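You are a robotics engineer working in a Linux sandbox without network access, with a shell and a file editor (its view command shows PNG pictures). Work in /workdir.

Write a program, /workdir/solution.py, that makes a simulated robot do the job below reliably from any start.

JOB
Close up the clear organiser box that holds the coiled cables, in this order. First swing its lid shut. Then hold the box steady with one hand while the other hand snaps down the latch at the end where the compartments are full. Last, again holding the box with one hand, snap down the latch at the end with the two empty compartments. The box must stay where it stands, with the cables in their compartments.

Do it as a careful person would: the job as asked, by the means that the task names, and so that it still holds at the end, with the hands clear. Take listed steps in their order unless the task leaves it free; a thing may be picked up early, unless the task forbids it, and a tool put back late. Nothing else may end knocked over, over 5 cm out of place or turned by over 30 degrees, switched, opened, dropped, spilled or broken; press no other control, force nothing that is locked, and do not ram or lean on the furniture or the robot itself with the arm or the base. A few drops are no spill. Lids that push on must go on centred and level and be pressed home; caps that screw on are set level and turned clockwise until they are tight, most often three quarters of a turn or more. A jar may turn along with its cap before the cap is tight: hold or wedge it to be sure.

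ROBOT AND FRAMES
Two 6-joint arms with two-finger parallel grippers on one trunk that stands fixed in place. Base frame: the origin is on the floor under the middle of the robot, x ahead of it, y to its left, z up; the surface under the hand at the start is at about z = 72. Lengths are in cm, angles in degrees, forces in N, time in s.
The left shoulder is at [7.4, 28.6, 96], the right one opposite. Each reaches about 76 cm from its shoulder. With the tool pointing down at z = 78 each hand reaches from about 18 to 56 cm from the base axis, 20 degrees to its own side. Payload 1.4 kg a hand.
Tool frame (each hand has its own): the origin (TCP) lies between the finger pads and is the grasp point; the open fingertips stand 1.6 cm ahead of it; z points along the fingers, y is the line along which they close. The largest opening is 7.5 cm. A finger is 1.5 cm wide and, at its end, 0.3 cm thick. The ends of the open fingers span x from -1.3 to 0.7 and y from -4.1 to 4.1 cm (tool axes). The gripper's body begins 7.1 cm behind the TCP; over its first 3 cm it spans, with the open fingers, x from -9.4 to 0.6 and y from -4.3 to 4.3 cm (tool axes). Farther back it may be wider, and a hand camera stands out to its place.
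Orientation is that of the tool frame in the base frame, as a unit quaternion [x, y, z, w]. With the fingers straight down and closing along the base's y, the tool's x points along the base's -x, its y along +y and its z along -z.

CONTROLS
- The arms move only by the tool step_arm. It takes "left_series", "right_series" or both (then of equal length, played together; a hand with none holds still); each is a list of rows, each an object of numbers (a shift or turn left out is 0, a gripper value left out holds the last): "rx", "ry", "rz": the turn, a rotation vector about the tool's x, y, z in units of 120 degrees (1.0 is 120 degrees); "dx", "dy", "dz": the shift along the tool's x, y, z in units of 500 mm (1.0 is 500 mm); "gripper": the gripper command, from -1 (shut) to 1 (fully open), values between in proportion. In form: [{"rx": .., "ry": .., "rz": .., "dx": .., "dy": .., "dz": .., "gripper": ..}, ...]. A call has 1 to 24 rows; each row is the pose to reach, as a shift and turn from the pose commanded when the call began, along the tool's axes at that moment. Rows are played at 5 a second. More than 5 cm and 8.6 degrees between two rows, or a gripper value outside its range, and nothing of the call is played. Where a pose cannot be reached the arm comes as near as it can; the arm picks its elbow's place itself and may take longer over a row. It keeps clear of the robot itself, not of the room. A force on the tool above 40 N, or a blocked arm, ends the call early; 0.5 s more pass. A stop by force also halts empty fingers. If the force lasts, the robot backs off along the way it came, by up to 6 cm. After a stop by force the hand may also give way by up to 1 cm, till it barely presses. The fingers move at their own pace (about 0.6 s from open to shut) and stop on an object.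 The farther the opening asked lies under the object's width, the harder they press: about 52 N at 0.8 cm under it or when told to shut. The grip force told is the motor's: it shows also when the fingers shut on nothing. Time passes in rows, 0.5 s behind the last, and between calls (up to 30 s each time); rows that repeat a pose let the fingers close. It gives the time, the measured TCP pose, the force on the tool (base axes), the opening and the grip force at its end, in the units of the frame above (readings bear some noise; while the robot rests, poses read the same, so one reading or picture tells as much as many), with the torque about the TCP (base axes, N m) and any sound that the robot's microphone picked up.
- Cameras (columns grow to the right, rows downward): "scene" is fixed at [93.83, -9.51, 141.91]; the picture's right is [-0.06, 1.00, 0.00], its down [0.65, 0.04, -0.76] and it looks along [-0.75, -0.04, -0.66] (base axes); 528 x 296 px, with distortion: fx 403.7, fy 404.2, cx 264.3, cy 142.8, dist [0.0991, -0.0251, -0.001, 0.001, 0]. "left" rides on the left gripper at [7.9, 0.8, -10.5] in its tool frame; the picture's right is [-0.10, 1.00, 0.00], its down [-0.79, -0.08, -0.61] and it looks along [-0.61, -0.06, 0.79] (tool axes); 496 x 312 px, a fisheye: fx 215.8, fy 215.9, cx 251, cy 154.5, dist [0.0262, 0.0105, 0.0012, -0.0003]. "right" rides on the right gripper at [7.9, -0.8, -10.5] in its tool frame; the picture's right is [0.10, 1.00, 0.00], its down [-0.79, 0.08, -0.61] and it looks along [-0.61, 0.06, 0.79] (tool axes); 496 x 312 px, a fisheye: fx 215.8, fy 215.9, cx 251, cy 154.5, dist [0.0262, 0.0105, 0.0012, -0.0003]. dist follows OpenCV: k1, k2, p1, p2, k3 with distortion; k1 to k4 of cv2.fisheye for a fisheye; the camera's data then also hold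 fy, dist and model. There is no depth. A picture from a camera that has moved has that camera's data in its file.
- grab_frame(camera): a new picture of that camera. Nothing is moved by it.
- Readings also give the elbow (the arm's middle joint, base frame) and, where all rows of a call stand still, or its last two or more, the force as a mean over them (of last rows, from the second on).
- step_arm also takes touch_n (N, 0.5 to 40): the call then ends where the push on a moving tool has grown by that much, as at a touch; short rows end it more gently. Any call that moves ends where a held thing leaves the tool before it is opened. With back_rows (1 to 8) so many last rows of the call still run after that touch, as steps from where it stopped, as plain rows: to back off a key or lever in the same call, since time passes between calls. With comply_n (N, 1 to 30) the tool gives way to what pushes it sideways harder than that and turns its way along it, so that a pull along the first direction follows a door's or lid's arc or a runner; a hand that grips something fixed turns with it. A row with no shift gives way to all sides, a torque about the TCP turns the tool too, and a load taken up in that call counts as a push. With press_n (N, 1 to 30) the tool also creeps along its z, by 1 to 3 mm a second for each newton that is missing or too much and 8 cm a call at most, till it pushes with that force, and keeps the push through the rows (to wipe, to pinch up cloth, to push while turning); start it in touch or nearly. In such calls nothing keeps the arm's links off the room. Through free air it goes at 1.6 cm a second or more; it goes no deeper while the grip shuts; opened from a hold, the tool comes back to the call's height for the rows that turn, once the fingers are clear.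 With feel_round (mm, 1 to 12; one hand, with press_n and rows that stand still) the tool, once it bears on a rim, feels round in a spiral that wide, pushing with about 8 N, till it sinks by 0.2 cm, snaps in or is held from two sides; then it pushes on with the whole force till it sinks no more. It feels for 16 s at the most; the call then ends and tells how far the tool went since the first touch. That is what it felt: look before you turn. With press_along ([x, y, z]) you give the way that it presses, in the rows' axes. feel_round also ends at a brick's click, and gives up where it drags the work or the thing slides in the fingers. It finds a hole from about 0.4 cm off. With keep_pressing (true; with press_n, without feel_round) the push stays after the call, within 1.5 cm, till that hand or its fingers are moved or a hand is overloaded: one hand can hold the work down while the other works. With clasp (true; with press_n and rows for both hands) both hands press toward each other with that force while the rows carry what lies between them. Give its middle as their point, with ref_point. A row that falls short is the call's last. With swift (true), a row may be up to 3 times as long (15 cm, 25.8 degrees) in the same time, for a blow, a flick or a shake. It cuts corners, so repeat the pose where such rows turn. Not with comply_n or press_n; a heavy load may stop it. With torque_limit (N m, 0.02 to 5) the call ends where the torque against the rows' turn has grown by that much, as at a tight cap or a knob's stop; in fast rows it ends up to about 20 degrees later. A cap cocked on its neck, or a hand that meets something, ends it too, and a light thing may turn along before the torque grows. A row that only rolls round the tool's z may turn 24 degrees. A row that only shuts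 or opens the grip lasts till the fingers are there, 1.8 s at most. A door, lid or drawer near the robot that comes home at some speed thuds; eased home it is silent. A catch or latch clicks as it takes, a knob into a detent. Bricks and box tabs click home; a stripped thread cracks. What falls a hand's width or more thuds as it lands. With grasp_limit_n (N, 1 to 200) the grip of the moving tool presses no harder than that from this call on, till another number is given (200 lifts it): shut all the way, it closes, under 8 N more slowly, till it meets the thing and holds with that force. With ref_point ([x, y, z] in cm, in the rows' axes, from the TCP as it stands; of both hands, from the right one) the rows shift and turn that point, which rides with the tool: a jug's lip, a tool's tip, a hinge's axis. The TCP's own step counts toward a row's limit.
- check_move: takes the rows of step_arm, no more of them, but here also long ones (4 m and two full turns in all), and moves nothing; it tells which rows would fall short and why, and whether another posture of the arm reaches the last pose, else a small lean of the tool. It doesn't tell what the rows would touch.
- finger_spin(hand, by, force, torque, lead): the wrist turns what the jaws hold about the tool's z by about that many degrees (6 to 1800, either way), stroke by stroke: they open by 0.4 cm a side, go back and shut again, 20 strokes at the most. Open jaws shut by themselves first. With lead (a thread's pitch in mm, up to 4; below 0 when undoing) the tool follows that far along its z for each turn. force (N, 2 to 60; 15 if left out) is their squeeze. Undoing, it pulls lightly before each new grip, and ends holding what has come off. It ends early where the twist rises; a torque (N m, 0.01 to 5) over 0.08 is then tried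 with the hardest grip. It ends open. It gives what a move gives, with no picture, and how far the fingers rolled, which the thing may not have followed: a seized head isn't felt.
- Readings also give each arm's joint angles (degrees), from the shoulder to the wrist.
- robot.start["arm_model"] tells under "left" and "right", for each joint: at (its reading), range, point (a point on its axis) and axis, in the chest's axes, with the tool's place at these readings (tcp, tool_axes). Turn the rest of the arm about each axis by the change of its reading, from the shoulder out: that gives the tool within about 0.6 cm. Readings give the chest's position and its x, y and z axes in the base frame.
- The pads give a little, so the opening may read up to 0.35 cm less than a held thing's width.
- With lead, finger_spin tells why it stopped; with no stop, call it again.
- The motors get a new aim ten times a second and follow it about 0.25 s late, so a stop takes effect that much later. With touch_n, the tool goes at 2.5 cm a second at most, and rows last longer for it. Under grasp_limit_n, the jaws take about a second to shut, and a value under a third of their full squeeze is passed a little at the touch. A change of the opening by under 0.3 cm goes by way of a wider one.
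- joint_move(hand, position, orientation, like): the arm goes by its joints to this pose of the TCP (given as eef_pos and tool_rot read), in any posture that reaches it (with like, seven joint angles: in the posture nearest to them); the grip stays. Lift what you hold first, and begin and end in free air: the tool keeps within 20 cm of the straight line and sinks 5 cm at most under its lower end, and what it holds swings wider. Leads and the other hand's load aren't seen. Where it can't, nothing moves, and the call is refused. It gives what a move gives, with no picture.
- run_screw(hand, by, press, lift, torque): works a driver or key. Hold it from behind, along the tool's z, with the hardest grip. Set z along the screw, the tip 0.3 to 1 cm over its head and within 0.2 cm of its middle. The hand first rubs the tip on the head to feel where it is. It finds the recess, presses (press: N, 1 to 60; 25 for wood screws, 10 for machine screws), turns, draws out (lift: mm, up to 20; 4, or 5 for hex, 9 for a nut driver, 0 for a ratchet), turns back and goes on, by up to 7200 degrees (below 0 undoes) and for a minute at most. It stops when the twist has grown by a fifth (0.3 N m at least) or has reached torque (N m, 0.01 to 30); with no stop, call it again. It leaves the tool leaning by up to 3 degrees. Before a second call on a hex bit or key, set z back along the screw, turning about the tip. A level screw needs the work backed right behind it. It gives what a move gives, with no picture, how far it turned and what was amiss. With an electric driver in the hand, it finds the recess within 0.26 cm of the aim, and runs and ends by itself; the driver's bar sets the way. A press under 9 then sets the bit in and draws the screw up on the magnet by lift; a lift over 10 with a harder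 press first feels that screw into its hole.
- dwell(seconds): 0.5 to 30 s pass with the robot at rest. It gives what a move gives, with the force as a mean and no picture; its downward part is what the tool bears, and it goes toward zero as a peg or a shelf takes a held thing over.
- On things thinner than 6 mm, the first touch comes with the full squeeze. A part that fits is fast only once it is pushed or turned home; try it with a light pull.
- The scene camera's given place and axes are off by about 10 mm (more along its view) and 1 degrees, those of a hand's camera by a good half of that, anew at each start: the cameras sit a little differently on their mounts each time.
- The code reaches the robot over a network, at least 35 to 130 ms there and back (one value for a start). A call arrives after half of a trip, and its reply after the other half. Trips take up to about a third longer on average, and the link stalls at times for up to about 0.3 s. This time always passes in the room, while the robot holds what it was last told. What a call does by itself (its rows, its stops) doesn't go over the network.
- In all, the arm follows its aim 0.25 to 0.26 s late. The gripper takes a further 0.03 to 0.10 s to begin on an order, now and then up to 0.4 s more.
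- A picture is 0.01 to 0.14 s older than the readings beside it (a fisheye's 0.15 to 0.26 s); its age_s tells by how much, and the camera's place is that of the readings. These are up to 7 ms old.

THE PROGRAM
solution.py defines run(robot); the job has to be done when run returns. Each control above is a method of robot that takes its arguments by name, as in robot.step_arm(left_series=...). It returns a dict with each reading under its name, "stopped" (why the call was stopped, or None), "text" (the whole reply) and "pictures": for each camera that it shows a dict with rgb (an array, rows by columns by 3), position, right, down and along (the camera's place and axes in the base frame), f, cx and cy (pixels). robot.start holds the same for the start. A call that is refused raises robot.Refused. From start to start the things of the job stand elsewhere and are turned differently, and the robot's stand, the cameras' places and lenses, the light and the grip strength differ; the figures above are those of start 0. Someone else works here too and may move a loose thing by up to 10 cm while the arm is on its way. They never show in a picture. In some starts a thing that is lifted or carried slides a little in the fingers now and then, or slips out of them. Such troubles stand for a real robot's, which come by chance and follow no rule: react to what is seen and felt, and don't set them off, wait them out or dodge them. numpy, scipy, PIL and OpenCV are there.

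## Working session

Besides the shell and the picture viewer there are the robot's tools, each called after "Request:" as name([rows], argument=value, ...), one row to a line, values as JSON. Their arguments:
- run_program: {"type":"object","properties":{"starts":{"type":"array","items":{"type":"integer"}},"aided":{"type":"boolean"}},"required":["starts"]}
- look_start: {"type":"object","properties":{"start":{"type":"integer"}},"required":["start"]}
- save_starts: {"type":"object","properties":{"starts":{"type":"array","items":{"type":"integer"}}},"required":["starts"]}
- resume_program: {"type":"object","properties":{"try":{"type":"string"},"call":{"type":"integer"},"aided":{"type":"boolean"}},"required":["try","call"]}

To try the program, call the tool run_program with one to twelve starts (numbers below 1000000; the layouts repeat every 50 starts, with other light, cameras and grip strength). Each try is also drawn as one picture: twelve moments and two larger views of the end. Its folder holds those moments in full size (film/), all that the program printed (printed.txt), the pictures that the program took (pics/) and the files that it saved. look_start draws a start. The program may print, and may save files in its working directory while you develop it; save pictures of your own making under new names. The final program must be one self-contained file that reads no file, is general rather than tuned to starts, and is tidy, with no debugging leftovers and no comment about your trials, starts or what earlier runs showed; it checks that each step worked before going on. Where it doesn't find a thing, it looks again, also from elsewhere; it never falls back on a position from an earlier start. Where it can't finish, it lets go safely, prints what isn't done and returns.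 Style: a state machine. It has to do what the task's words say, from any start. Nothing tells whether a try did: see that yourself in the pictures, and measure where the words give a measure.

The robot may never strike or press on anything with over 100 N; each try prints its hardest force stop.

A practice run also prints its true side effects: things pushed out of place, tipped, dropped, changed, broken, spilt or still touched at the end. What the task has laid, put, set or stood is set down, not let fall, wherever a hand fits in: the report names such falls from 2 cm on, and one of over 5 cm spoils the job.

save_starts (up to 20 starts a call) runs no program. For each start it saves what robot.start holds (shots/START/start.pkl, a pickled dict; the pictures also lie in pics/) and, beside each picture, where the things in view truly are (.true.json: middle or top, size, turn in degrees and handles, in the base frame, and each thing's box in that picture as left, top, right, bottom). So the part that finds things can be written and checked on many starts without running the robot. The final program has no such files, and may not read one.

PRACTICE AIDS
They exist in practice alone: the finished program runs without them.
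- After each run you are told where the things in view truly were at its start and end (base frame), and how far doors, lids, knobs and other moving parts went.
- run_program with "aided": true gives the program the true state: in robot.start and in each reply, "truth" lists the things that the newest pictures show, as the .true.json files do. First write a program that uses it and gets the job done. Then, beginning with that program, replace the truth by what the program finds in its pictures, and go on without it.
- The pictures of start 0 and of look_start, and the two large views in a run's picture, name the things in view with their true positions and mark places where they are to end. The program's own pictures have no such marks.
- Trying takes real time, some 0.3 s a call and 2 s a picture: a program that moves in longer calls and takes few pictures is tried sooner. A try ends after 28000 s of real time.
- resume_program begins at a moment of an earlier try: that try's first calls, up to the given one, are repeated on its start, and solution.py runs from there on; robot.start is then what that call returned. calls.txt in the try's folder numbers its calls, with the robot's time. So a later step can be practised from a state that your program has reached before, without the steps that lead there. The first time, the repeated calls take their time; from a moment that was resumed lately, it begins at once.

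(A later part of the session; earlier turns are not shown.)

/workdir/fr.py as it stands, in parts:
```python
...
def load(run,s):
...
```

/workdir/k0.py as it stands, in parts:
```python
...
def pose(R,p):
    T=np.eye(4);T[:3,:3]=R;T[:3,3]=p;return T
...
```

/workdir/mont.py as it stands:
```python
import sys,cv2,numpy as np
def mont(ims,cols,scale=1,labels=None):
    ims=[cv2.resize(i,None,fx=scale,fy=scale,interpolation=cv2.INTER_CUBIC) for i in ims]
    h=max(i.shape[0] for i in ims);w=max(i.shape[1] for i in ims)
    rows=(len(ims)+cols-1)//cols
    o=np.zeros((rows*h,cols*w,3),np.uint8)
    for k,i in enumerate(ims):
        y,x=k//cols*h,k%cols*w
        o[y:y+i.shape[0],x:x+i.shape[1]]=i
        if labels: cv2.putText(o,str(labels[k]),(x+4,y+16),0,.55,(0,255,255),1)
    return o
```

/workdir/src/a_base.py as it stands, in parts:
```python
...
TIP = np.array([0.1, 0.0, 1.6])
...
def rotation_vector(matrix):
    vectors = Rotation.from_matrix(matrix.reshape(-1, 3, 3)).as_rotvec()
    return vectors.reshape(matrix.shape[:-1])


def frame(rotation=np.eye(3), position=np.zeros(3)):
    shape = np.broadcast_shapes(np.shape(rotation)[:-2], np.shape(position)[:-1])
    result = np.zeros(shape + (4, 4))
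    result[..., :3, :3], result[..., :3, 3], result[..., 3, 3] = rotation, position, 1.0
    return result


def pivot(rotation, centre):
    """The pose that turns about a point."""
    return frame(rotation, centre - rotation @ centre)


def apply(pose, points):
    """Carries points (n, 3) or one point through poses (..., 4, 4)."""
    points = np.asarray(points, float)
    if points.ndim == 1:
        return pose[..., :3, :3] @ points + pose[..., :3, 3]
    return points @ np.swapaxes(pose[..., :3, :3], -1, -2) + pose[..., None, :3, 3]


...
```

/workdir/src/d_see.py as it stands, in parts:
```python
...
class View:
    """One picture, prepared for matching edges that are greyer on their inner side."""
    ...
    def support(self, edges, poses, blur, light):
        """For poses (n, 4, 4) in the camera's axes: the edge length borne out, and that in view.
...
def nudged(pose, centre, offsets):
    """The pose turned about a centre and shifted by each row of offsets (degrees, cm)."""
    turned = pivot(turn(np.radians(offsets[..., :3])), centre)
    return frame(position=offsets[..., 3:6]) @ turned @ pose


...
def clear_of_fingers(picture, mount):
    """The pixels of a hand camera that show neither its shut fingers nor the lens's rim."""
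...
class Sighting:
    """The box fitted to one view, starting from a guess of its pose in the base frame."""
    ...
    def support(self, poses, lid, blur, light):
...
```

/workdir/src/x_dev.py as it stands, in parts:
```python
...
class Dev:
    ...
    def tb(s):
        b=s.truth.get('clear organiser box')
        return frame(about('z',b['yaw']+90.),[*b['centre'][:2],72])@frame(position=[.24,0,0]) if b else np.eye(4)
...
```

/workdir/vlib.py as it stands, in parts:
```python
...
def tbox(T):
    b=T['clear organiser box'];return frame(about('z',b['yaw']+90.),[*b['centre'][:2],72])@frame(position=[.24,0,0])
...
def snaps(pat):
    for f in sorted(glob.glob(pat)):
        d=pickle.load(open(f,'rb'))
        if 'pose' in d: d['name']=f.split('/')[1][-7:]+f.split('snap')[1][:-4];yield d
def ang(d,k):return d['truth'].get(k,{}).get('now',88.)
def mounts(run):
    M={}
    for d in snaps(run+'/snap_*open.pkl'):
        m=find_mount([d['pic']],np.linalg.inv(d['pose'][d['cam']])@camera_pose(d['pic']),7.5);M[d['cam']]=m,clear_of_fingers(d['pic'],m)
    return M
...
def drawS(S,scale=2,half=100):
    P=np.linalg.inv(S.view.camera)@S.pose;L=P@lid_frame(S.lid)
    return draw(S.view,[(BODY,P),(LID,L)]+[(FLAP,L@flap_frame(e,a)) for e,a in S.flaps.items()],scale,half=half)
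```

```bash
cd /workdir; cat >> vlib.py <<'EOF'
def dview(d):
    c=d['cam']
    if c=='scene':return View(d['pic'])
    return View(d['pic'],d['pose'][c]@d['mount'][c],clear_of_fingers(d['pic'],d['mount'][c]))
def dguess(d):
    c=d['cam'];tip=apply(d['pose'][c],TIP);return pivot(d['skew'][c],tip)@d['box'][c],tip
def dflaps(d):return {1:ang(d,'left organiser box latch'),-1:ang(d,'right organiser box latch')}
def snap(run,i):return next(snaps(f'runs/{run}/snap_{i:03d}*.pkl'))
EOF
cat > t15.py <<'EOF'
from vlib import *
ims=[];lab=[]
for a in sys.argv[1:]:
    run,i=a.split(':');d=snap(run,int(i));g,tip=dguess(d);tb=tbox(d['truth']);v=dview(d)
    for name,G,sp in(('asrun',g,(3.,2.) if d['tag'] in('approach_latch','shut_lid') else (1.,.5)),('true',tb,(2.,.5))):
        S=Sighting(v,G,tip,*sp,d['lid'],d['flaps']);e=apply(np.linalg.inv(tb),tip)-apply(np.linalg.inv(S.pose),tip)
        print(a,name,'q%.2f'%S.quality,e,np.degrees(rotation_vector(S.pose[:3,:3]@tb[:3,:3].T)),S.support(S.seen[None],np.array([S.lid]),1.,.5).ravel())
        ims.append(drawS(S,2.4,105));lab.append(a[4:]+name)
cv2.imwrite('v/a.png',mont(ims,4,1,lab))
EOF
python t15.py 015_start7:16 015_start7:19 015_start7:12 015_start0:15
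```

```text
015_start7:16 asrun q0.31 [ 0.27  1.91 -0.39] [-0.94 -0.8  -1.59] [106.52 348.83]
015_start7:16 true q0.36 [ 0.31  0.18 -0.16] [ 0.71 -0.32 -0.75] [116.2  326.83]
015_start7:19 asrun q0.31 [ 0.19  2.43 -0.23] [-0.76 -1.06 -1.69] [ 98.11 319.12]
015_start7:19 true q0.35 [ 0.14  0.19 -0.06] [ 0.63 -0.52  0.08] [113.4  326.75]
015_start7:12 asrun q0.29 [ 0.26  0.11 -0.03] [ 0.89  1.42 -0.24] [ 72.76 254.34]
015_start7:12 true q0.29 [ 0.17  0.05 -0.01] [ 0.99  0.9  -0.56] [ 73.   253.83]
015_start0:15 asrun q0.28 [ 0.31 -1.17 -0.17] [-0.43 -0.94  4.64] [ 85.32 307.64]
015_start0:15 true q0.34 [ 0.25 -0.38 -0.02] [-0.86 -0.35  0.63] [103.84 302.2 ]
```

View /workdir/v/a.png

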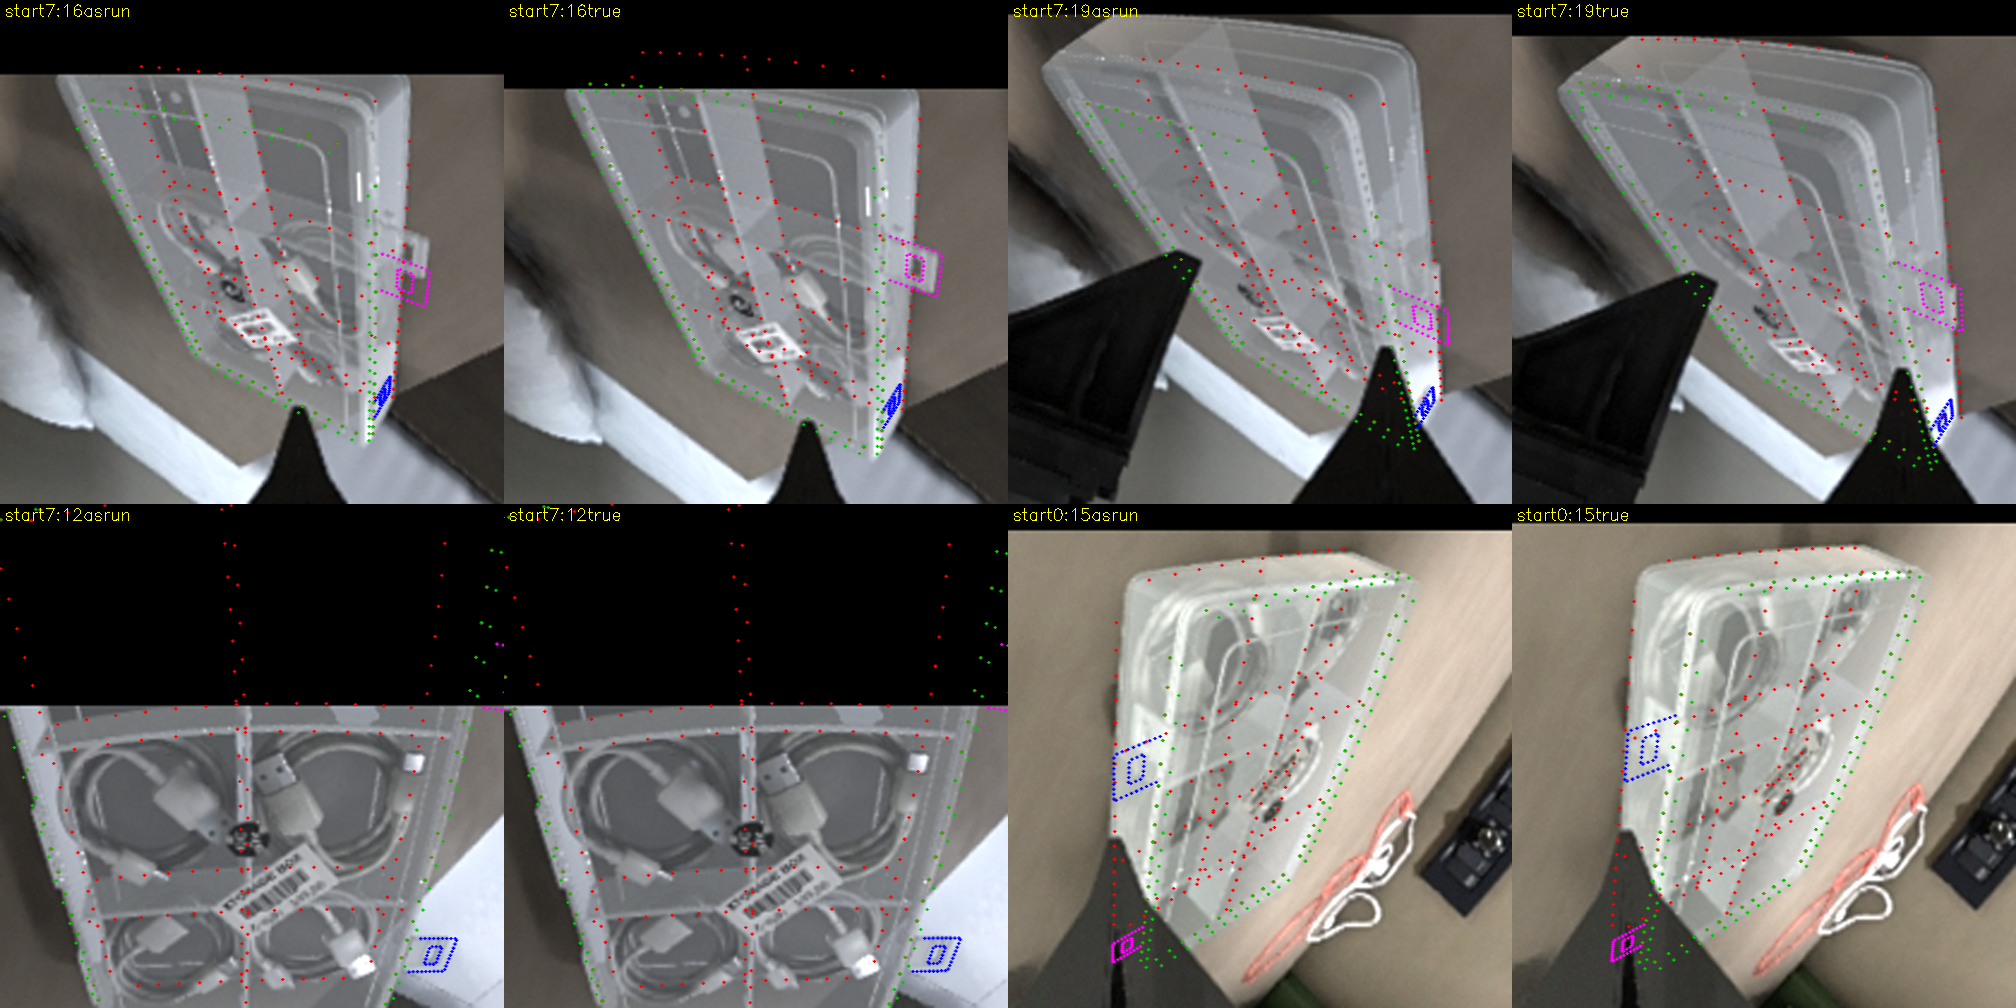

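```bash
cd /workdir; cat > bench.py <<'EOF'
from vlib import *
import multiprocessing as mp,os
def items():
    I=[]
    for run in sorted(glob.glob('runs/01[12]_*')):
        M=mounts(run)
        for d in snaps(run+'/snap_*.pkl'):
            if d['tag'] in('approach','hover','after','hook'):
                d['mount']={c:M[c][0] for c in M};I.append(d)
    for run in sorted(glob.glob('runs/015_*')):
        I+=[d for d in snaps(run+'/snap_*.pkl') if d['tag'] in('approach_latch','check_latch','shut_lid')]
    return I
def ref(d):
    v=dview(d);tb=tbox(d['truth']);tip=apply(d['pose'][d['cam']],TIP);lid=min(LID_STATES,key=lambda l:abs(l-ang(d,'organiser box lid')));fl=dflaps(d)
    r=np.random.default_rng(1);best=None
    for k in range(6):
        g=nudged(tb,tip,r.normal(size=6)*[2,2,2,.7,.7,.7]*(k>0))
        S=Sighting(v,g,tip,*((3.,2.) if k%2 else (2.5,.5)),lid,fl);S=Sighting(v,S.pose,tip,1.,.3,S.lid if lid else 0.,fl)
        f=S.support(S.seen[None],np.array([S.lid]),1.,.5)[0,0]
        if best is None or f>best[0]:best=f,S.pose,S.quality
    d['ref']=best;d['lidstate']=lid;return d
if __name__=='__main__':
    with mp.Pool(2) as p:I=p.map(ref,items())
    pickle.dump(I,open('bench.pkl','wb'))
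    for d in I:
        tb=tbox(d['truth']);tip=apply(d['pose'][d['cam']],TIP)
        print(d['name'][:30].ljust(30),'%.0f q%.2f'%(d['ref'][0],d['ref'][2]),apply(np.linalg.inv(tb),tip)-apply(np.linalg.inv(d['ref'][1]),tip),np.degrees(rotation_vector(d['ref'][1][:3,:3]@tb[:3,:3].T)).round(1))
EOF
export OMP_NUM_THREADS=1 OPENBLAS_NUM_THREADS=1; time python bench.py | sed 's/  */ /g'
```

```text
start14_005_left_hook 222 q0.60 [-0.95 -0.23 0.79] [ 0.3 -4.2 -1. ]
start14_010_left_approach 176 q0.46 [-0.3 -0.74 0.29] [-0.5 -1.4 -1.8]
start14_011_left_hover 167 q0.44 [-0.24 -0.84 0.32] [-0.3 -1. -1.6]
start14_014_left_after 130 q0.38 [-0.29 -0.98 0.25] [-0.1 -1.9 -1.8]
start14_016_right_approach 123 q0.42 [0.35 0.61 0.29] [ 1.3 -1. -0.8]
start14_017_right_hover 104 q0.38 [0.42 0.6 0.24] [ 1.2 -0.5 -0.8]
start14_020_right_after 112 q0.36 [0.42 0.82 0.16] [ 1.2 -1.6 -1.8]
_start3_005_right_hook 129 q0.41 [ 0.19 -0.03 -0.15] [-2.2 2.9 -2.1]
_start3_010_left_approach 153 q0.45 [ 0.16 -0.9 0.16] [-2.7 -0.6 0.2]
_start3_011_left_hover 138 q0.42 [ 0.27 -0.62 0.18] [-2.4 -0.4 0.4]
_start3_014_left_after 141 q0.41 [ 0.15 -0.77 0.26] [-2.2 -0.6 0.6]
_start0_005_right_hook 148 q0.42 [-0.3 0.3 1.51] [ 0.8 -2.2 -2.8]
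_start0_010_left_approach 133 q0.43 [ 0.29 -0.2 0.02] [-1. 0.2 2. ]
_start0_011_left_hover 125 q0.39 [ 0.19 -0.37 0.03] [-0.8 -0.1 1.8]
_start0_014_left_after 131 q0.40 [ 0.18 -0.28 0.22] [-0.5 -0. 1.8]
_start0_016_right_approach 130 q0.46 [-0.31 0.57 -0.16] [ 3.4 -0.7 -3.5]
_start0_017_right_hover 108 q0.37 [-0.22 0.44 -0.22] [ 3.3 -0.4 -2.6]
start15_005_left_hook 178 q0.50 [-0.72 0.41 0.74] [-2.3 -4.1 1.9]
start15_010_left_approach 132 q0.38 [-0.19 -0.78 0.01] [-1.8 -1.5 0.9]
start15_011_left_hover 111 q0.36 [-0.07 -0.96 0.05] [-1.5 -1.7 0.7]
start19_005_right_hook 90 q0.38 [0.05 1.25 2.18] [ 3.6 -3. -2.2]
start19_010_left_approach 193 q0.62 [ 0.46 -1.07 1.02] [-1. -2.8 -2.7]
start32_005_left_hook 180 q0.57 [ 0.24 -0.53 -0.1 ] [ 0.3 -0.7 0.5]
start32_010_left_approach 148 q0.48 [ 0.26 -0.27 -0.08] [-0.7 -0.5 0.4]
start52_005_right_hook 116 q0.36 [0.65 0.88 0.6 ] [-4.3 0.7 3. ]
start52_010_left_approach 147 q0.43 [ 0.1 0.29 -0.39] [-1.9 2.1 -1.7]
_start7_005_right_hook 123 q0.33 [ 0.4 -0.75 0.25] [ 1.8 0.1 -1.4]
_start7_010_left_approach 128 q0.45 [ 0.45 0.69 -2.08] [ 4.2 5.8 -3.8]
_start7_011_left_hover 115 q0.39 [ 0.52 0.38 -2.48] [ 3.8 5.2 -3.2]
_start7_014_left_after 107 q0.38 [-0.03 -0.19 -3.26] [ 2.5 1.3 -3.3]
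_start7_016_right_approach 148 q0.45 [ 0.16 0.13 -0.01] [ 0.6 -0.8 -0.7]
_start7_017_right_hover 124 q0.37 [0.25 0.14 0.1 ] [ 0.5 -0.3 -0.6]
_start7_020_right_after 118 q0.37 [-0.04 0.21 0.1 ] [ 0.1 -1.2 -0.6]
_start0_007_right_shut_lid 160 q0.45 [-0.05 -0.44 0.79] [ 3.3 -1.2 -3.8]
_start0_011_left_approach_latc 124 q0.41 [ 0.35 -0.26 -0.07] [-1.2 -0.3 1.3]
_start0_012_right_approach_lat 117 q0.46 [-0.11 0.69 -0.3 ] [ 2.7 -0.1 -3.1]
_start0_015_left_check_latch 103 q0.34 [ 0.32 -0.56 -0.08] [-0.8 -0.4 1.2]
_start0_019_left_approach_latc 120 q0.40 [ 0.28 -0.21 -0.01] [-0.7 -0. 1.5]
_start0_020_right_approach_lat 104 q0.37 [-0.67 0.37 0.25] [ 0.1 -2. -3.9]
_start0_023_left_check_latch 101 q0.34 [ 0.35 -0.52 -0.18] [-0.7 -0.6 1. ]
_start0_027_left_approach_latc 139 q0.44 [ 0.15 -0.08 0.17] [-0.6 0.4 1. ]
_start0_028_right_approach_lat 103 q0.37 [-0.62 0.34 0.23] [ 0.9 -1.8 -4.1]
_start0_031_left_check_latch 142 q0.44 [ 0.23 -0.29 0.02] [-0.6 -0.6 1.4]
_start0_035_left_approach_latc 148 q0.46 [ 0.25 -0.02 0.05] [-0.6 -0.2 1.9]
_start0_036_right_approach_lat 101 q0.36 [-0.59 0.45 0.1 ] [ 1.2 -0.8 -3.5]
_start0_039_left_check_latch 145 q0.43 [ 0.23 -0.4 -0.01] [-0.4 -0.2 1.2]
_start0_040_right_approach_lat 121 q0.37 [-0.38 0.78 -0.02] [ 3.9 -0.5 -1.7]
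_start0_041_left_approach_latc 132 q0.41 [ 0.32 -0.43 0.04] [-0.5 0.4 1.5]
_start0_044_right_check_latch 110 q0.35 [-0.24 0.86 0.09] [ 3.3 -0.3 -3. ]
_start0_048_right_approach_lat 126 q0.37 [-0.17 0.44 0.15] [ 3.9 -0.2 -1.7]
_start0_049_left_approach_latc 127 q0.38 [ 0. -0.27 0.09] [0.3 0.2 1.6]
_start0_052_right_check_latch 123 q0.39 [-0.15 0.8 0.11] [ 3.1 -0.5 -2.7]
_start7_007_right_shut_lid 139 q0.36 [ 0.31 -0.66 0.51] [ 1. -0.1 -1.1]
_start7_011_left_approach_latc 143 q0.47 [ 0.92 0.93 -2.83] [ 6. 5.2 -3.4]
_start7_012_right_approach_lat 73 q0.29 [ 0.18 0.04 -0.02] [ 1.1 1. -0.6]
_start7_015_left_check_latch 145 q0.43 [ 0.96 0.64 -3.01] [ 6.2 5.8 -3.6]
_start7_016_right_approach_lat 117 q0.35 [ 0.33 0.28 -0.28] [ 0.6 -0.8 -0.7]
_start7_017_left_approach_latc 119 q0.47 [ 0.03 1.2 -0.67] [ 4.4 4.9 -3.9]
_start7_020_right_check_latch 124 q0.38 [ 0.18 0.21 -0.02] [ 0.8 -0.5 -0.1]
_start7_024_right_approach_lat 163 q0.44 [0.2 0.03 0.02] [ 0.8 -0.4 -0.7]
_start7_025_left_approach_latc 116 q0.51 [ 0.11 1.2 -0.72] [ 5.4 4.2 -3.2]
_start7_028_right_check_latch 154 q0.41 [ 0.13 -0.04 0.26] [ 0.4 0.1 -0.1]
_start7_032_right_approach_lat 167 q0.42 [ 0.43 -0.78 -0.24] [ 2.9 -0.7 1.2]
_start7_033_left_approach_latc 103 q0.47 [ 0.14 1.18 -0.52] [ 5. 4. -3.]
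_start7_036_right_check_latch 162 q0.41 [ 0.46 -0.51 -0.43] [ 3. -0.9 1.2]
real	4m36.892s
user	7m59.582s
sys	0m10.527s
```

```bash
cd /workdir; cat > bench2.py <<'EOF'
from vlib import *
import multiprocessing as mp
I=pickle.load(open('bench.pkl','rb'))
def found(S):return S.support(S.seen[None],np.array([S.lid]),1.,.5)[0,0]
def A(v,g,tip,lid,fl):return Sighting(v,g,tip,3.,2.,lid,fl)
def slide(v,S,tip,lid,fl,ds,sp):
    return max([S]+[Sighting(v,S.pose@frame(position=[0,s,0]),tip,*sp,S.lid if lid else 0.,fl) for s in ds],key=found)
def one(k):
    d=I[k//2];r=np.random.default_rng(k);v=dview(d);tip=apply(d['pose'][d['cam']],TIP);R=d['ref'][1];tb=tbox(d['truth'])
    g=nudged(tb,tb[:3,3],r.normal(size=6)*[0,0,2,1.5,1.5,0]);lid,fl=d['lidstate'],dflaps(d)
    t0=time.time();S=A(v,g,tip,lid,fl);t1=time.time()
    out=[S,slide(v,S,tip,lid,fl,(0,),(1.,.5)),slide(v,S,tip,lid,fl,(-1.8,0,1.8),(1.,.5))];t2=time.time()
    out.append(slide(v,out[-1],tip,lid,fl,(0,),(.7,.25)))
    return [[np.linalg.norm(apply(np.linalg.inv(s.pose),tip)-apply(np.linalg.inv(R),tip)),found(s)/d['ref'][0],s.quality] for s in out],(t1-t0,t2-t1)
if __name__=='__main__':
    with mp.Pool(2) as p:O=p.map(one,range(0,2*len(I)))
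    E=np.array([o[0] for o in O]);print(np.mean([o[1] for o in O],0))
    for j in range(E.shape[1]):print(j,'median %.2f'%np.median(E[:,j,0]),[(t,int((E[:,j,0]>t).sum())) for t in(.3,.5,1.)],'score',E[:,j,1].mean().round(3),np.sort(E[:,j,1])[:5])
    for k in np.flatnonzero(E[:,-1,0]>.5):print(I[k//2]['name'],E[k].ravel())
EOF
export OMP_NUM_THREADS=1 OPENBLAS_NUM_THREADS=1; time python bench2.py
```

```text
[0.9  2.36]
0 median 0.07 [(0.3, 16), (0.5, 14), (1.0, 6)] score 0.991 [0.9  0.91 0.91 0.92 0.93]
1 median 0.04 [(0.3, 16), (0.5, 14), (1.0, 6)] score 0.994 [0.9  0.91 0.92 0.92 0.93]
2 median 0.04 [(0.3, 13), (0.5, 10), (1.0, 4)] score 0.995 [0.9  0.92 0.92 0.93 0.97]
3 median 0.04 [(0.3, 13), (0.5, 10), (1.0, 4)] score 0.996 [0.91 0.92 0.92 0.93 0.97]
_start3_005_right_hook [1.5  0.91 0.38 1.41 0.92 0.38 1.41 0.92 0.38 1.4  0.92 0.38]
_start3_005_right_hook [1.29 0.92 0.38 1.25 0.92 0.38 1.25 0.92 0.38 1.24 0.92 0.38]
start52_010_left_approach [1.16 0.9  0.35 1.17 0.9  0.35 1.17 0.9  0.35 1.18 0.91 0.35]
_start0_007_right_shut_lid [0.76 0.97 0.44 0.81 1.   0.45 0.81 1.   0.45 0.82 1.   0.45]
_start0_040_right_approach_latch [1.81 0.97 0.34 1.85 0.97 0.34 1.85 0.97 0.34 1.85 0.97 0.34]
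_start7_007_right_shut_lid [0.58 0.99 0.36 0.58 0.99 0.36 0.58 0.99 0.36 0.58 0.99 0.36]
_start7_007_right_shut_lid [0.56 0.99 0.35 0.58 0.99 0.35 0.58 0.99 0.35 0.58 0.99 0.35]
_start7_032_right_approach_latch [0.91 0.93 0.42 0.91 0.93 0.42 0.91 0.93 0.42 0.91 0.93 0.42]
_start7_036_right_check_latch [0.9  0.96 0.42 0.88 0.97 0.42 0.88 0.97 0.42 0.88 0.97 0.42]
_start7_036_right_check_latch [0.88 0.97 0.42 0.89 0.97 0.42 0.89 0.97 0.42 0.89 0.97 0.42]
real	4m20.665s
user	8m7.709s
sys	0m4.002s
```

```bash
cd /workdir; ls; wc -l src/*; cat src/a_base.py; cat src/b_arm.py
```

```text
bench.pkl
bench.py
bench2.py
build.sh
cam.py
devlib.py
ex1.py
ex2.py
ex3.py
ex4.py
ex5.py
ex6.py
ex7.py
fr.py
k0.py
kin.py
lay.py
mont.py
o1
o2
pics
plan_test.py
runs
shots
show.py
solution.py
src
src_old
start0
stiff.py
t.py
t1.py
t10.py
t11.py
t12.py
t13.py
t14.py
t15.py
t2.py
t3.py
t4.py
t5.py
t6.py
t7.py
t8.py
t9.py
v
vlib.py
zoom.py
  100 src/a_base.py
  217 src/b_arm.py
   30 src/c_cam.py
  243 src/d_see.py
   79 src/e_plan.py
  178 src/f_job.py
   25 src/x_block.py
   84 src/x_collect.py
   62 src/x_dev.py
   23 src/x_load.py
 1041 total
import cv2
import numpy as np
from scipy.ndimage import maximum_filter
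from scipy.spatial.distance import cdist
from scipy.spatial.transform import Rotation

SIDES = {"left": 1.0, "right": -1.0}
UP = np.array([0.0, 0.0, 1.0])
BENCH_Z = 72.0

# The box in its own frame (cm): origin on the bench under its middle, x from the latches
# to the hinge, y to the left, z up.
HALF, FOOT, CORNER, DIVIDER = (6.5, 10.15), (6.4, 10.1), 0.7, 3.4
FLOOR, RIM, LID_TOP = 0.05, 2.75, 3.25
HINGE = np.array([6.6, 0.0, 2.7])
LID_EDGE = np.array([-HALF[0], 0.0, 3.0])
SHUT, UPRIGHT, FLAT = LID_STATES = 0.0, 86.0, 188.0
LATCH_PIVOT = np.array([-6.6, 5.55, 3.07])
FLAP_LENGTH, FLAP_WIDTH, WINDOW = 1.95, 1.9, (0.5, -0.85, -1.4)
FLAP_OPEN, FLAP_FLUSH = 88.0, 12.0

# The hand in its tool frame (cm): the shut fingertips, and balls (x, y, z, radius) round it.
TIP = np.array([0.1, 0.0, 1.6])
HAND_BALLS = np.array([
    [-1.5, 0, -2.5, 2.0], [-3.3, 0, -5.2, 3.4], [-1.5, 3, -8.5, 2.5], [-1.5, -3, -8.5, 2.5],
    [-7, 3, -8.5, 2.5], [-7, -3, -8.5, 2.5], [-4.4, 0, -12.5, 3.8], [-4.4, 0, -17, 4.0],
    [8.3, 0, -11, 2.2], [3, 0, -13, 1.5]])
FINGER_EDGES = np.array([[0, 0.28, -1], [0, -0.28, -1], [-1, 0.1, -1], [-1, -0.1, -1]])

# The joints: spring rate (N m per radian) and the lag that friction leaves (radians).
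STIFFNESS = np.array([80.0, 80.0, 80.0, 40.0, 10.0, 10.0])
FRICTION_LAG = np.radians([0.25, 0.65, 0.55, 0.45, 0.35, 0.3])

# The fingertip's ways (cm): from the lid's top edge, and in the box frame for the left latch.
HOOK_LOOKOUT = np.array([1.5, 0.0, 9.0])
HOOK_STROKE = np.array([[3.5, 0.0, 1.2], [1.2, 0.0, -1.8], [-4.0, 0.0, -2.5]])
LATCH_LOOKOUT, LATCH_HOVER, LATCH_BELOW, LATCH_TOUCH = np.array([
    [-8.2, 5.55, 8.5], [-7.7, 5.55, 5.0], [-7.7, 5.55, 1.2], [-7.1, 5.55, 1.2]])
APPROACH = 6.0

# Places to survey the bench from: the left fingertip, its bearing and its tilt.
LOOKOUTS = [((33, 24, 100), -35, 20), ((28, 34, 99), -50, 15), ((38, 16, 103), -10, 15)]

HOLD_FORCE, PUSH_FORCE, PUSH_DIP = 9.0, 16.0, 20.0
GOOD_FIT, MAX_SETBACKS = 0.28, 10


class Setback(Exception):
    """A step did not go as planned; the job looks again and repeats it."""


# ---------------------------------------------------------------------------- geometry

def turn(vector):
    """Rotation matrices for rotation vectors in radians, of any leading shape."""
    vector = np.asarray(vector, float)
    matrices = Rotation.from_rotvec(vector.reshape(-1, 3)).as_matrix()
    return matrices.reshape(vector.shape + (3,))


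def about(axis, degrees):
    return turn(np.radians(degrees)[..., None] * np.eye(3)["xyz".index(axis)])


def rotation_vector(matrix):
    vectors = Rotation.from_matrix(matrix.reshape(-1, 3, 3)).as_rotvec()
    return vectors.reshape(matrix.shape[:-1])


def frame(rotation=np.eye(3), position=np.zeros(3)):
    shape = np.broadcast_shapes(np.shape(rotation)[:-2], np.shape(position)[:-1])
    result = np.zeros(shape + (4, 4))
    result[..., :3, :3], result[..., :3, 3], result[..., 3, 3] = rotation, position, 1.0
    return result


def pivot(rotation, centre):
    """The pose that turns about a point."""
    return frame(rotation, centre - rotation @ centre)


def apply(pose, points):
    """Carries points (n, 3) or one point through poses (..., 4, 4)."""
    points = np.asarray(points, float)
    if points.ndim == 1:
        return pose[..., :3, :3] @ points + pose[..., :3, 3]
    return points @ np.swapaxes(pose[..., :3, :3], -1, -2) + pose[..., None, :3, 3]


def heading(pose):
    return np.degrees(np.arctan2(pose[..., 1, 0], pose[..., 0, 0]))


def grid(*axes):
    return [values.ravel() for values in np.meshgrid(*map(np.asarray, axes), indexing="ij")]


def tool_rotation(bearing, tilt, roll):
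    """Fingers down, then leant outward along the bearing, then rolled about themselves."""
    return about("z", bearing) @ about("y", 180.0 - np.asarray(tilt)) @ about("z", roll)

# -------------------------------------------------------------------------------- arms

class Arm:
    """One arm: its kinematics, its latest readings and the moves of its fingertip."""

    JOINTS = [0, 1, 3, 4, 5, 6]

    def __init__(self, robot, side):
        self.robot, self.side, self.sign = robot, side, SIDES[side]
        start = robot.start
        model = start["arm_model"][side]
        chest = frame(np.transpose(start["chest axes"]), start["chest position"])
        self.zero = np.radians(model["at"])[self.JOINTS]
        self.limits = np.radians(model["range"])[self.JOINTS].T
        self.points = apply(chest, model["point"])[self.JOINTS]
        axes = np.array(model["axis"])[self.JOINTS] @ chest[:3, :3].T
        self.axes = axes / np.linalg.norm(axes, axis=1, keepdims=True)
        self.twists = np.zeros((6, 4, 4))
        self.twists[:, :3, :3] = np.cross(np.eye(3), self.axes[:, None])
        self.twists[:, :3, 3] = np.cross(self.points, self.axes)
        self.twists_squared = self.twists @ self.twists
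        tool_axes = Rotation.from_matrix(np.transpose(model["tool_axes"])).as_matrix()
        self.zero_pose = chest @ frame(tool_axes, model["tcp"])
        self.read(start)
        self.aim = self.joints
        self.rotation = self.pose[:3, :3]
        self.mount = np.linalg.inv(self.pose) @ camera_pose(start["pictures"][side])
        self.partner, self.clicks, self.way_out = None, 0, []
        self.eye, self.box, self.skew = None, None, np.eye(3)

    def chain(self, joints):
        """The tool pose, and each joint's point and axis, for joint angles (..., 6)."""
        angles = (joints - self.zero)[..., None, None]
        links = np.eye(4) + np.sin(angles) * self.twists + (1 - np.cos(angles)) * self.twists_squared
        for i in range(1, 6):
            links[..., i, :, :] = links[..., i - 1, :, :] @ links[..., i, :, :]
        points = (links[..., :3, :3] @ self.points[..., None])[..., 0] + links[..., :3, 3]
        axes = (links[..., :3, :3] @ self.axes[..., None])[..., 0]
        return links[..., 5, :, :] @ self.zero_pose, points, axes

    def solve(self, rotation, tip, seed):
        """Joint angles that put the fingertip there, and whether they do."""
        goal = frame(rotation, tip)
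        joints = np.broadcast_to(seed, goal.shape[:-2] + (6,))
        for _ in range(40):
            pose, points, axes = self.chain(joints)
            here = apply(pose, TIP)
            twist = np.cross(pose[..., :3, :3], goal[..., :3, :3], axis=-2).sum(-1) / 2
            error = np.concatenate([goal[..., :3, 3] - here, 20 * twist], -1)
            miss = np.linalg.norm(error, axis=-1)
            if miss.max() < 0.005:
                break
            effect = np.concatenate([np.cross(axes, here[..., None, :] - points), 20 * axes], -1)
            normal = effect @ np.swapaxes(effect, -1, -2) + np.eye(6)
            step = np.linalg.solve(normal, effect @ error[..., None])[..., 0]
            step *= 0.4 / np.maximum(0.4, np.abs(step).max(-1, keepdims=True))
            joints = np.clip(joints + step, *self.limits)
        return joints, miss < 0.05

    def seed(self, tip):
        """An elbow-up posture that points at the given place."""
        swing = (self.bearing(tip) - self.bearing(self.points[3])) * self.axes[0, 2]
        return np.r_[self.zero[0] + np.radians(swing), np.radians([30, 70, 60, 90, 0])]

    def bearing(self, point):
        return np.degrees(np.arctan2(*(point - self.points[0])[1::-1]))

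    def balls(self, joints):
        """Centres and radii of balls that enclose the hand and the forearm."""
        pose, points, _ = self.chain(joints)
        elbow, wrist = points[..., 2:3, :], points[..., 3:4, :]
        forearm = wrist + (elbow - wrist) * np.linspace(0, 1, 5)[:, None]
        centres = np.concatenate([apply(pose, HAND_BALLS[:, :3]), points[..., 4:5, :], forearm], -2)
        return centres, np.r_[HAND_BALLS[:, 3], np.full(6, 4.8)]

    def deflection(self, joints, force):
        """How far the joints must be told beyond their place for the tip to exert that force."""
        pose, points, axes = self.chain(joints)
        levers = np.cross(axes, apply(pose, TIP)[..., None, :] - points) / 100
        return levers @ force / STIFFNESS

    def read(self, reply):
        side = self.side
        rotation = Rotation.from_quat(reply[f"{side}_tool_rot"]).as_matrix()
        self.pose = frame(rotation, reply[f"{side}_eef_pos"])
        self.tip = apply(self.pose, TIP)
        self.opening = reply[f"{side}_gripper_width"]
        angles = np.radians(reply[f"{side}_joint angles"])[self.JOINTS]
        self.joints, _ = self.solve(rotation, self.tip, angles)

    def command(self, control, **arguments):
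        """Runs a control and reads both arms. A move that falls short is a setback."""
        reply = getattr(self.robot, control)(**arguments)
        self.read(reply)
        self.partner.read(reply)
        self.clicks += reply["text"].count("click")
        if reply["stopped"]:
            self.aim, self.partner.aim = self.joints, self.partner.joints
            raise Setback(f"the {self.side} arm was stopped: {reply['stopped']}")
        if "out of reach" in reply["text"]:
            self.aim = self.joints
            raise Setback(f"the {self.side} arm fell short of a pose")

    def rows(self, path, **grip):
        """The rows that take the arm through these joint angles."""
        steps = np.linalg.inv(self.chain(self.aim)[0]) @ self.chain(np.array(path))[0]
        turns = np.degrees(rotation_vector(steps[:, :3, :3])) / 120
        values = np.c_[turns, steps[:, :3, 3] / 50].tolist()
        self.aim = path[-1]
        names = ("rx", "ry", "rz", "dx", "dy", "dz")
        return {f"{self.side}_series": [dict(zip(names, row), **grip) for row in values]}

    def play(self, path, **grip):
        for first in range(0, len(path), 24):
            self.command("step_arm", **self.rows(path[first:first + 24], **grip))

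    def set_fingers(self, value):
        self.play([self.aim] * 7, gripper=value)

    def travel(self, rotation, tip):
        """Swings through free air to a new posture."""
        joints, reachable = self.solve(rotation, tip, self.seed(tip))
        if not reachable:
            raise Setback(f"the {self.side} arm cannot reach its next posture")
        self.command("joint_move", hand=self.side, position=(tip - rotation @ TIP).tolist(),
                     orientation=Rotation.from_matrix(rotation).as_quat().tolist(),
                     like=np.insert(np.degrees(joints), 2, 0.0).tolist())
        self.aim, self.rotation = joints, rotation

    def park(self, lookout):
        tip, bearing, tilt = lookout
        self.travel(tool_rotation(self.sign * bearing, tilt, 0), np.multiply(tip, [1, self.sign, 1]))

    def glide(self, tip, stride=1.5):
        """Moves the fingertip along a straight line, leading each joint by its friction lag."""
        count = int(np.ceil(np.linalg.norm(tip - self.tip) / stride + 1e-6))
        line = np.linspace(self.tip, tip, count + 1)[1:]
        path, _ = self.solve(self.rotation, line, self.joints)
        path = path + FRICTION_LAG * np.tanh((path[-1] - self.joints) / np.radians(0.2))
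        self.play(np.clip([*path, path[-1]], *self.limits))

    def place(self, spot, stride=1.5, tolerance=0.15):
        """Glides to a spot of the box and corrects what the readings show is missing."""
        goal = tip = apply(self.box, spot)
        for _ in range(4):
            self.glide(goal, stride)
            miss = np.linalg.norm(tip - self.tip)
            if miss < tolerance or miss > 1.5:
                break
            goal = goal + 0.4 * (tip - self.tip)
        if miss > max(tolerance, 0.6):
            raise Setback(f"the {self.side} fingertip stays {miss:.1f} cm off its place")

    def spot(self):
        """Where the fingertip is in the box frame."""
        return apply(np.linalg.inv(self.box), self.tip)

    def loaded(self, tip, force):
        """The joint angles to command for the fingertip to exert a force (N) at that place."""
        joints, _ = self.solve(self.rotation, tip, self.joints)
        return np.clip(joints + self.deflection(joints, force), *self.limits)

    def exerted(self):
        """The fingertip's force as the joints' deflection shows it."""
        per_newton = np.transpose([self.deflection(self.joints, axis) for axis in np.eye(3)])
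        return np.linalg.lstsq(per_newton / FRICTION_LAG[:, None],
                               (self.aim - self.joints) / FRICTION_LAG, rcond=None)[0]

    def withdraw(self):
        """Takes any load off the fingertip and leaves the box by the way noted."""
        if self.way_out:
            ease({self: self.joints})
        while self.way_out:
            self.glide(self.tip + self.way_out.pop(0), 2.5)

    def picture(self):
        self.command("dwell", seconds=0.5)
        return self.robot.grab_frame(camera=self.side)["pictures"][self.side]

    def calibrate(self):
        """Finds from the open fingers how the hand's camera sits, then shuts them."""
        self.set_fingers(1.0)
        pictures = [self.picture()]
        self.park(LOOKOUTS[0])
        pictures.append(self.picture())
        self.mount = find_mount(pictures, self.mount, self.opening)
        self.set_fingers(-1.0)
        self.eye = View(pictures[0], free=clear_of_fingers(pictures[0], self.mount))

    def view(self):
        picture = self.picture()
        return View(picture, self.pose @ self.mount, self.eye.free)

    def locate(self, lid, flaps, spreads):
        """Finds the box from the fingertip, so that errors of the arm's readings drop out.

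        self.box is where the box lies in terms of these readings; self.skew is how far the
        hand truly stands turned from them.
        """
        view, guess = self.view(), pivot(self.skew, self.tip) @ self.box
        for degrees, distance in spreads:
            sighting = Sighting(view, guess, self.tip, degrees, distance, lid, flaps)
            if sighting.quality > GOOD_FIT:
                self.skew = sighting.pose[:3, :3] @ self.box[:3, :3].T
                self.box = pivot(self.skew.T, self.tip) @ sighting.pose
                return sighting
        raise Setback(f"the {self.side} hand does not see the box where it was")


def ease(goals):
    """Takes one arm or both to commanded joint angles together, in small steps."""
    count = 1 + int(max(np.abs(goal - arm.aim).max() for arm, goal in goals.items()) / 0.026)
    rows = {}
    for arm, goal in goals.items():
        rows.update(arm.rows([*np.linspace(arm.aim, goal, min(count, 23) + 1)[1:], goal]))
    arm.command("step_arm", **rows)
```

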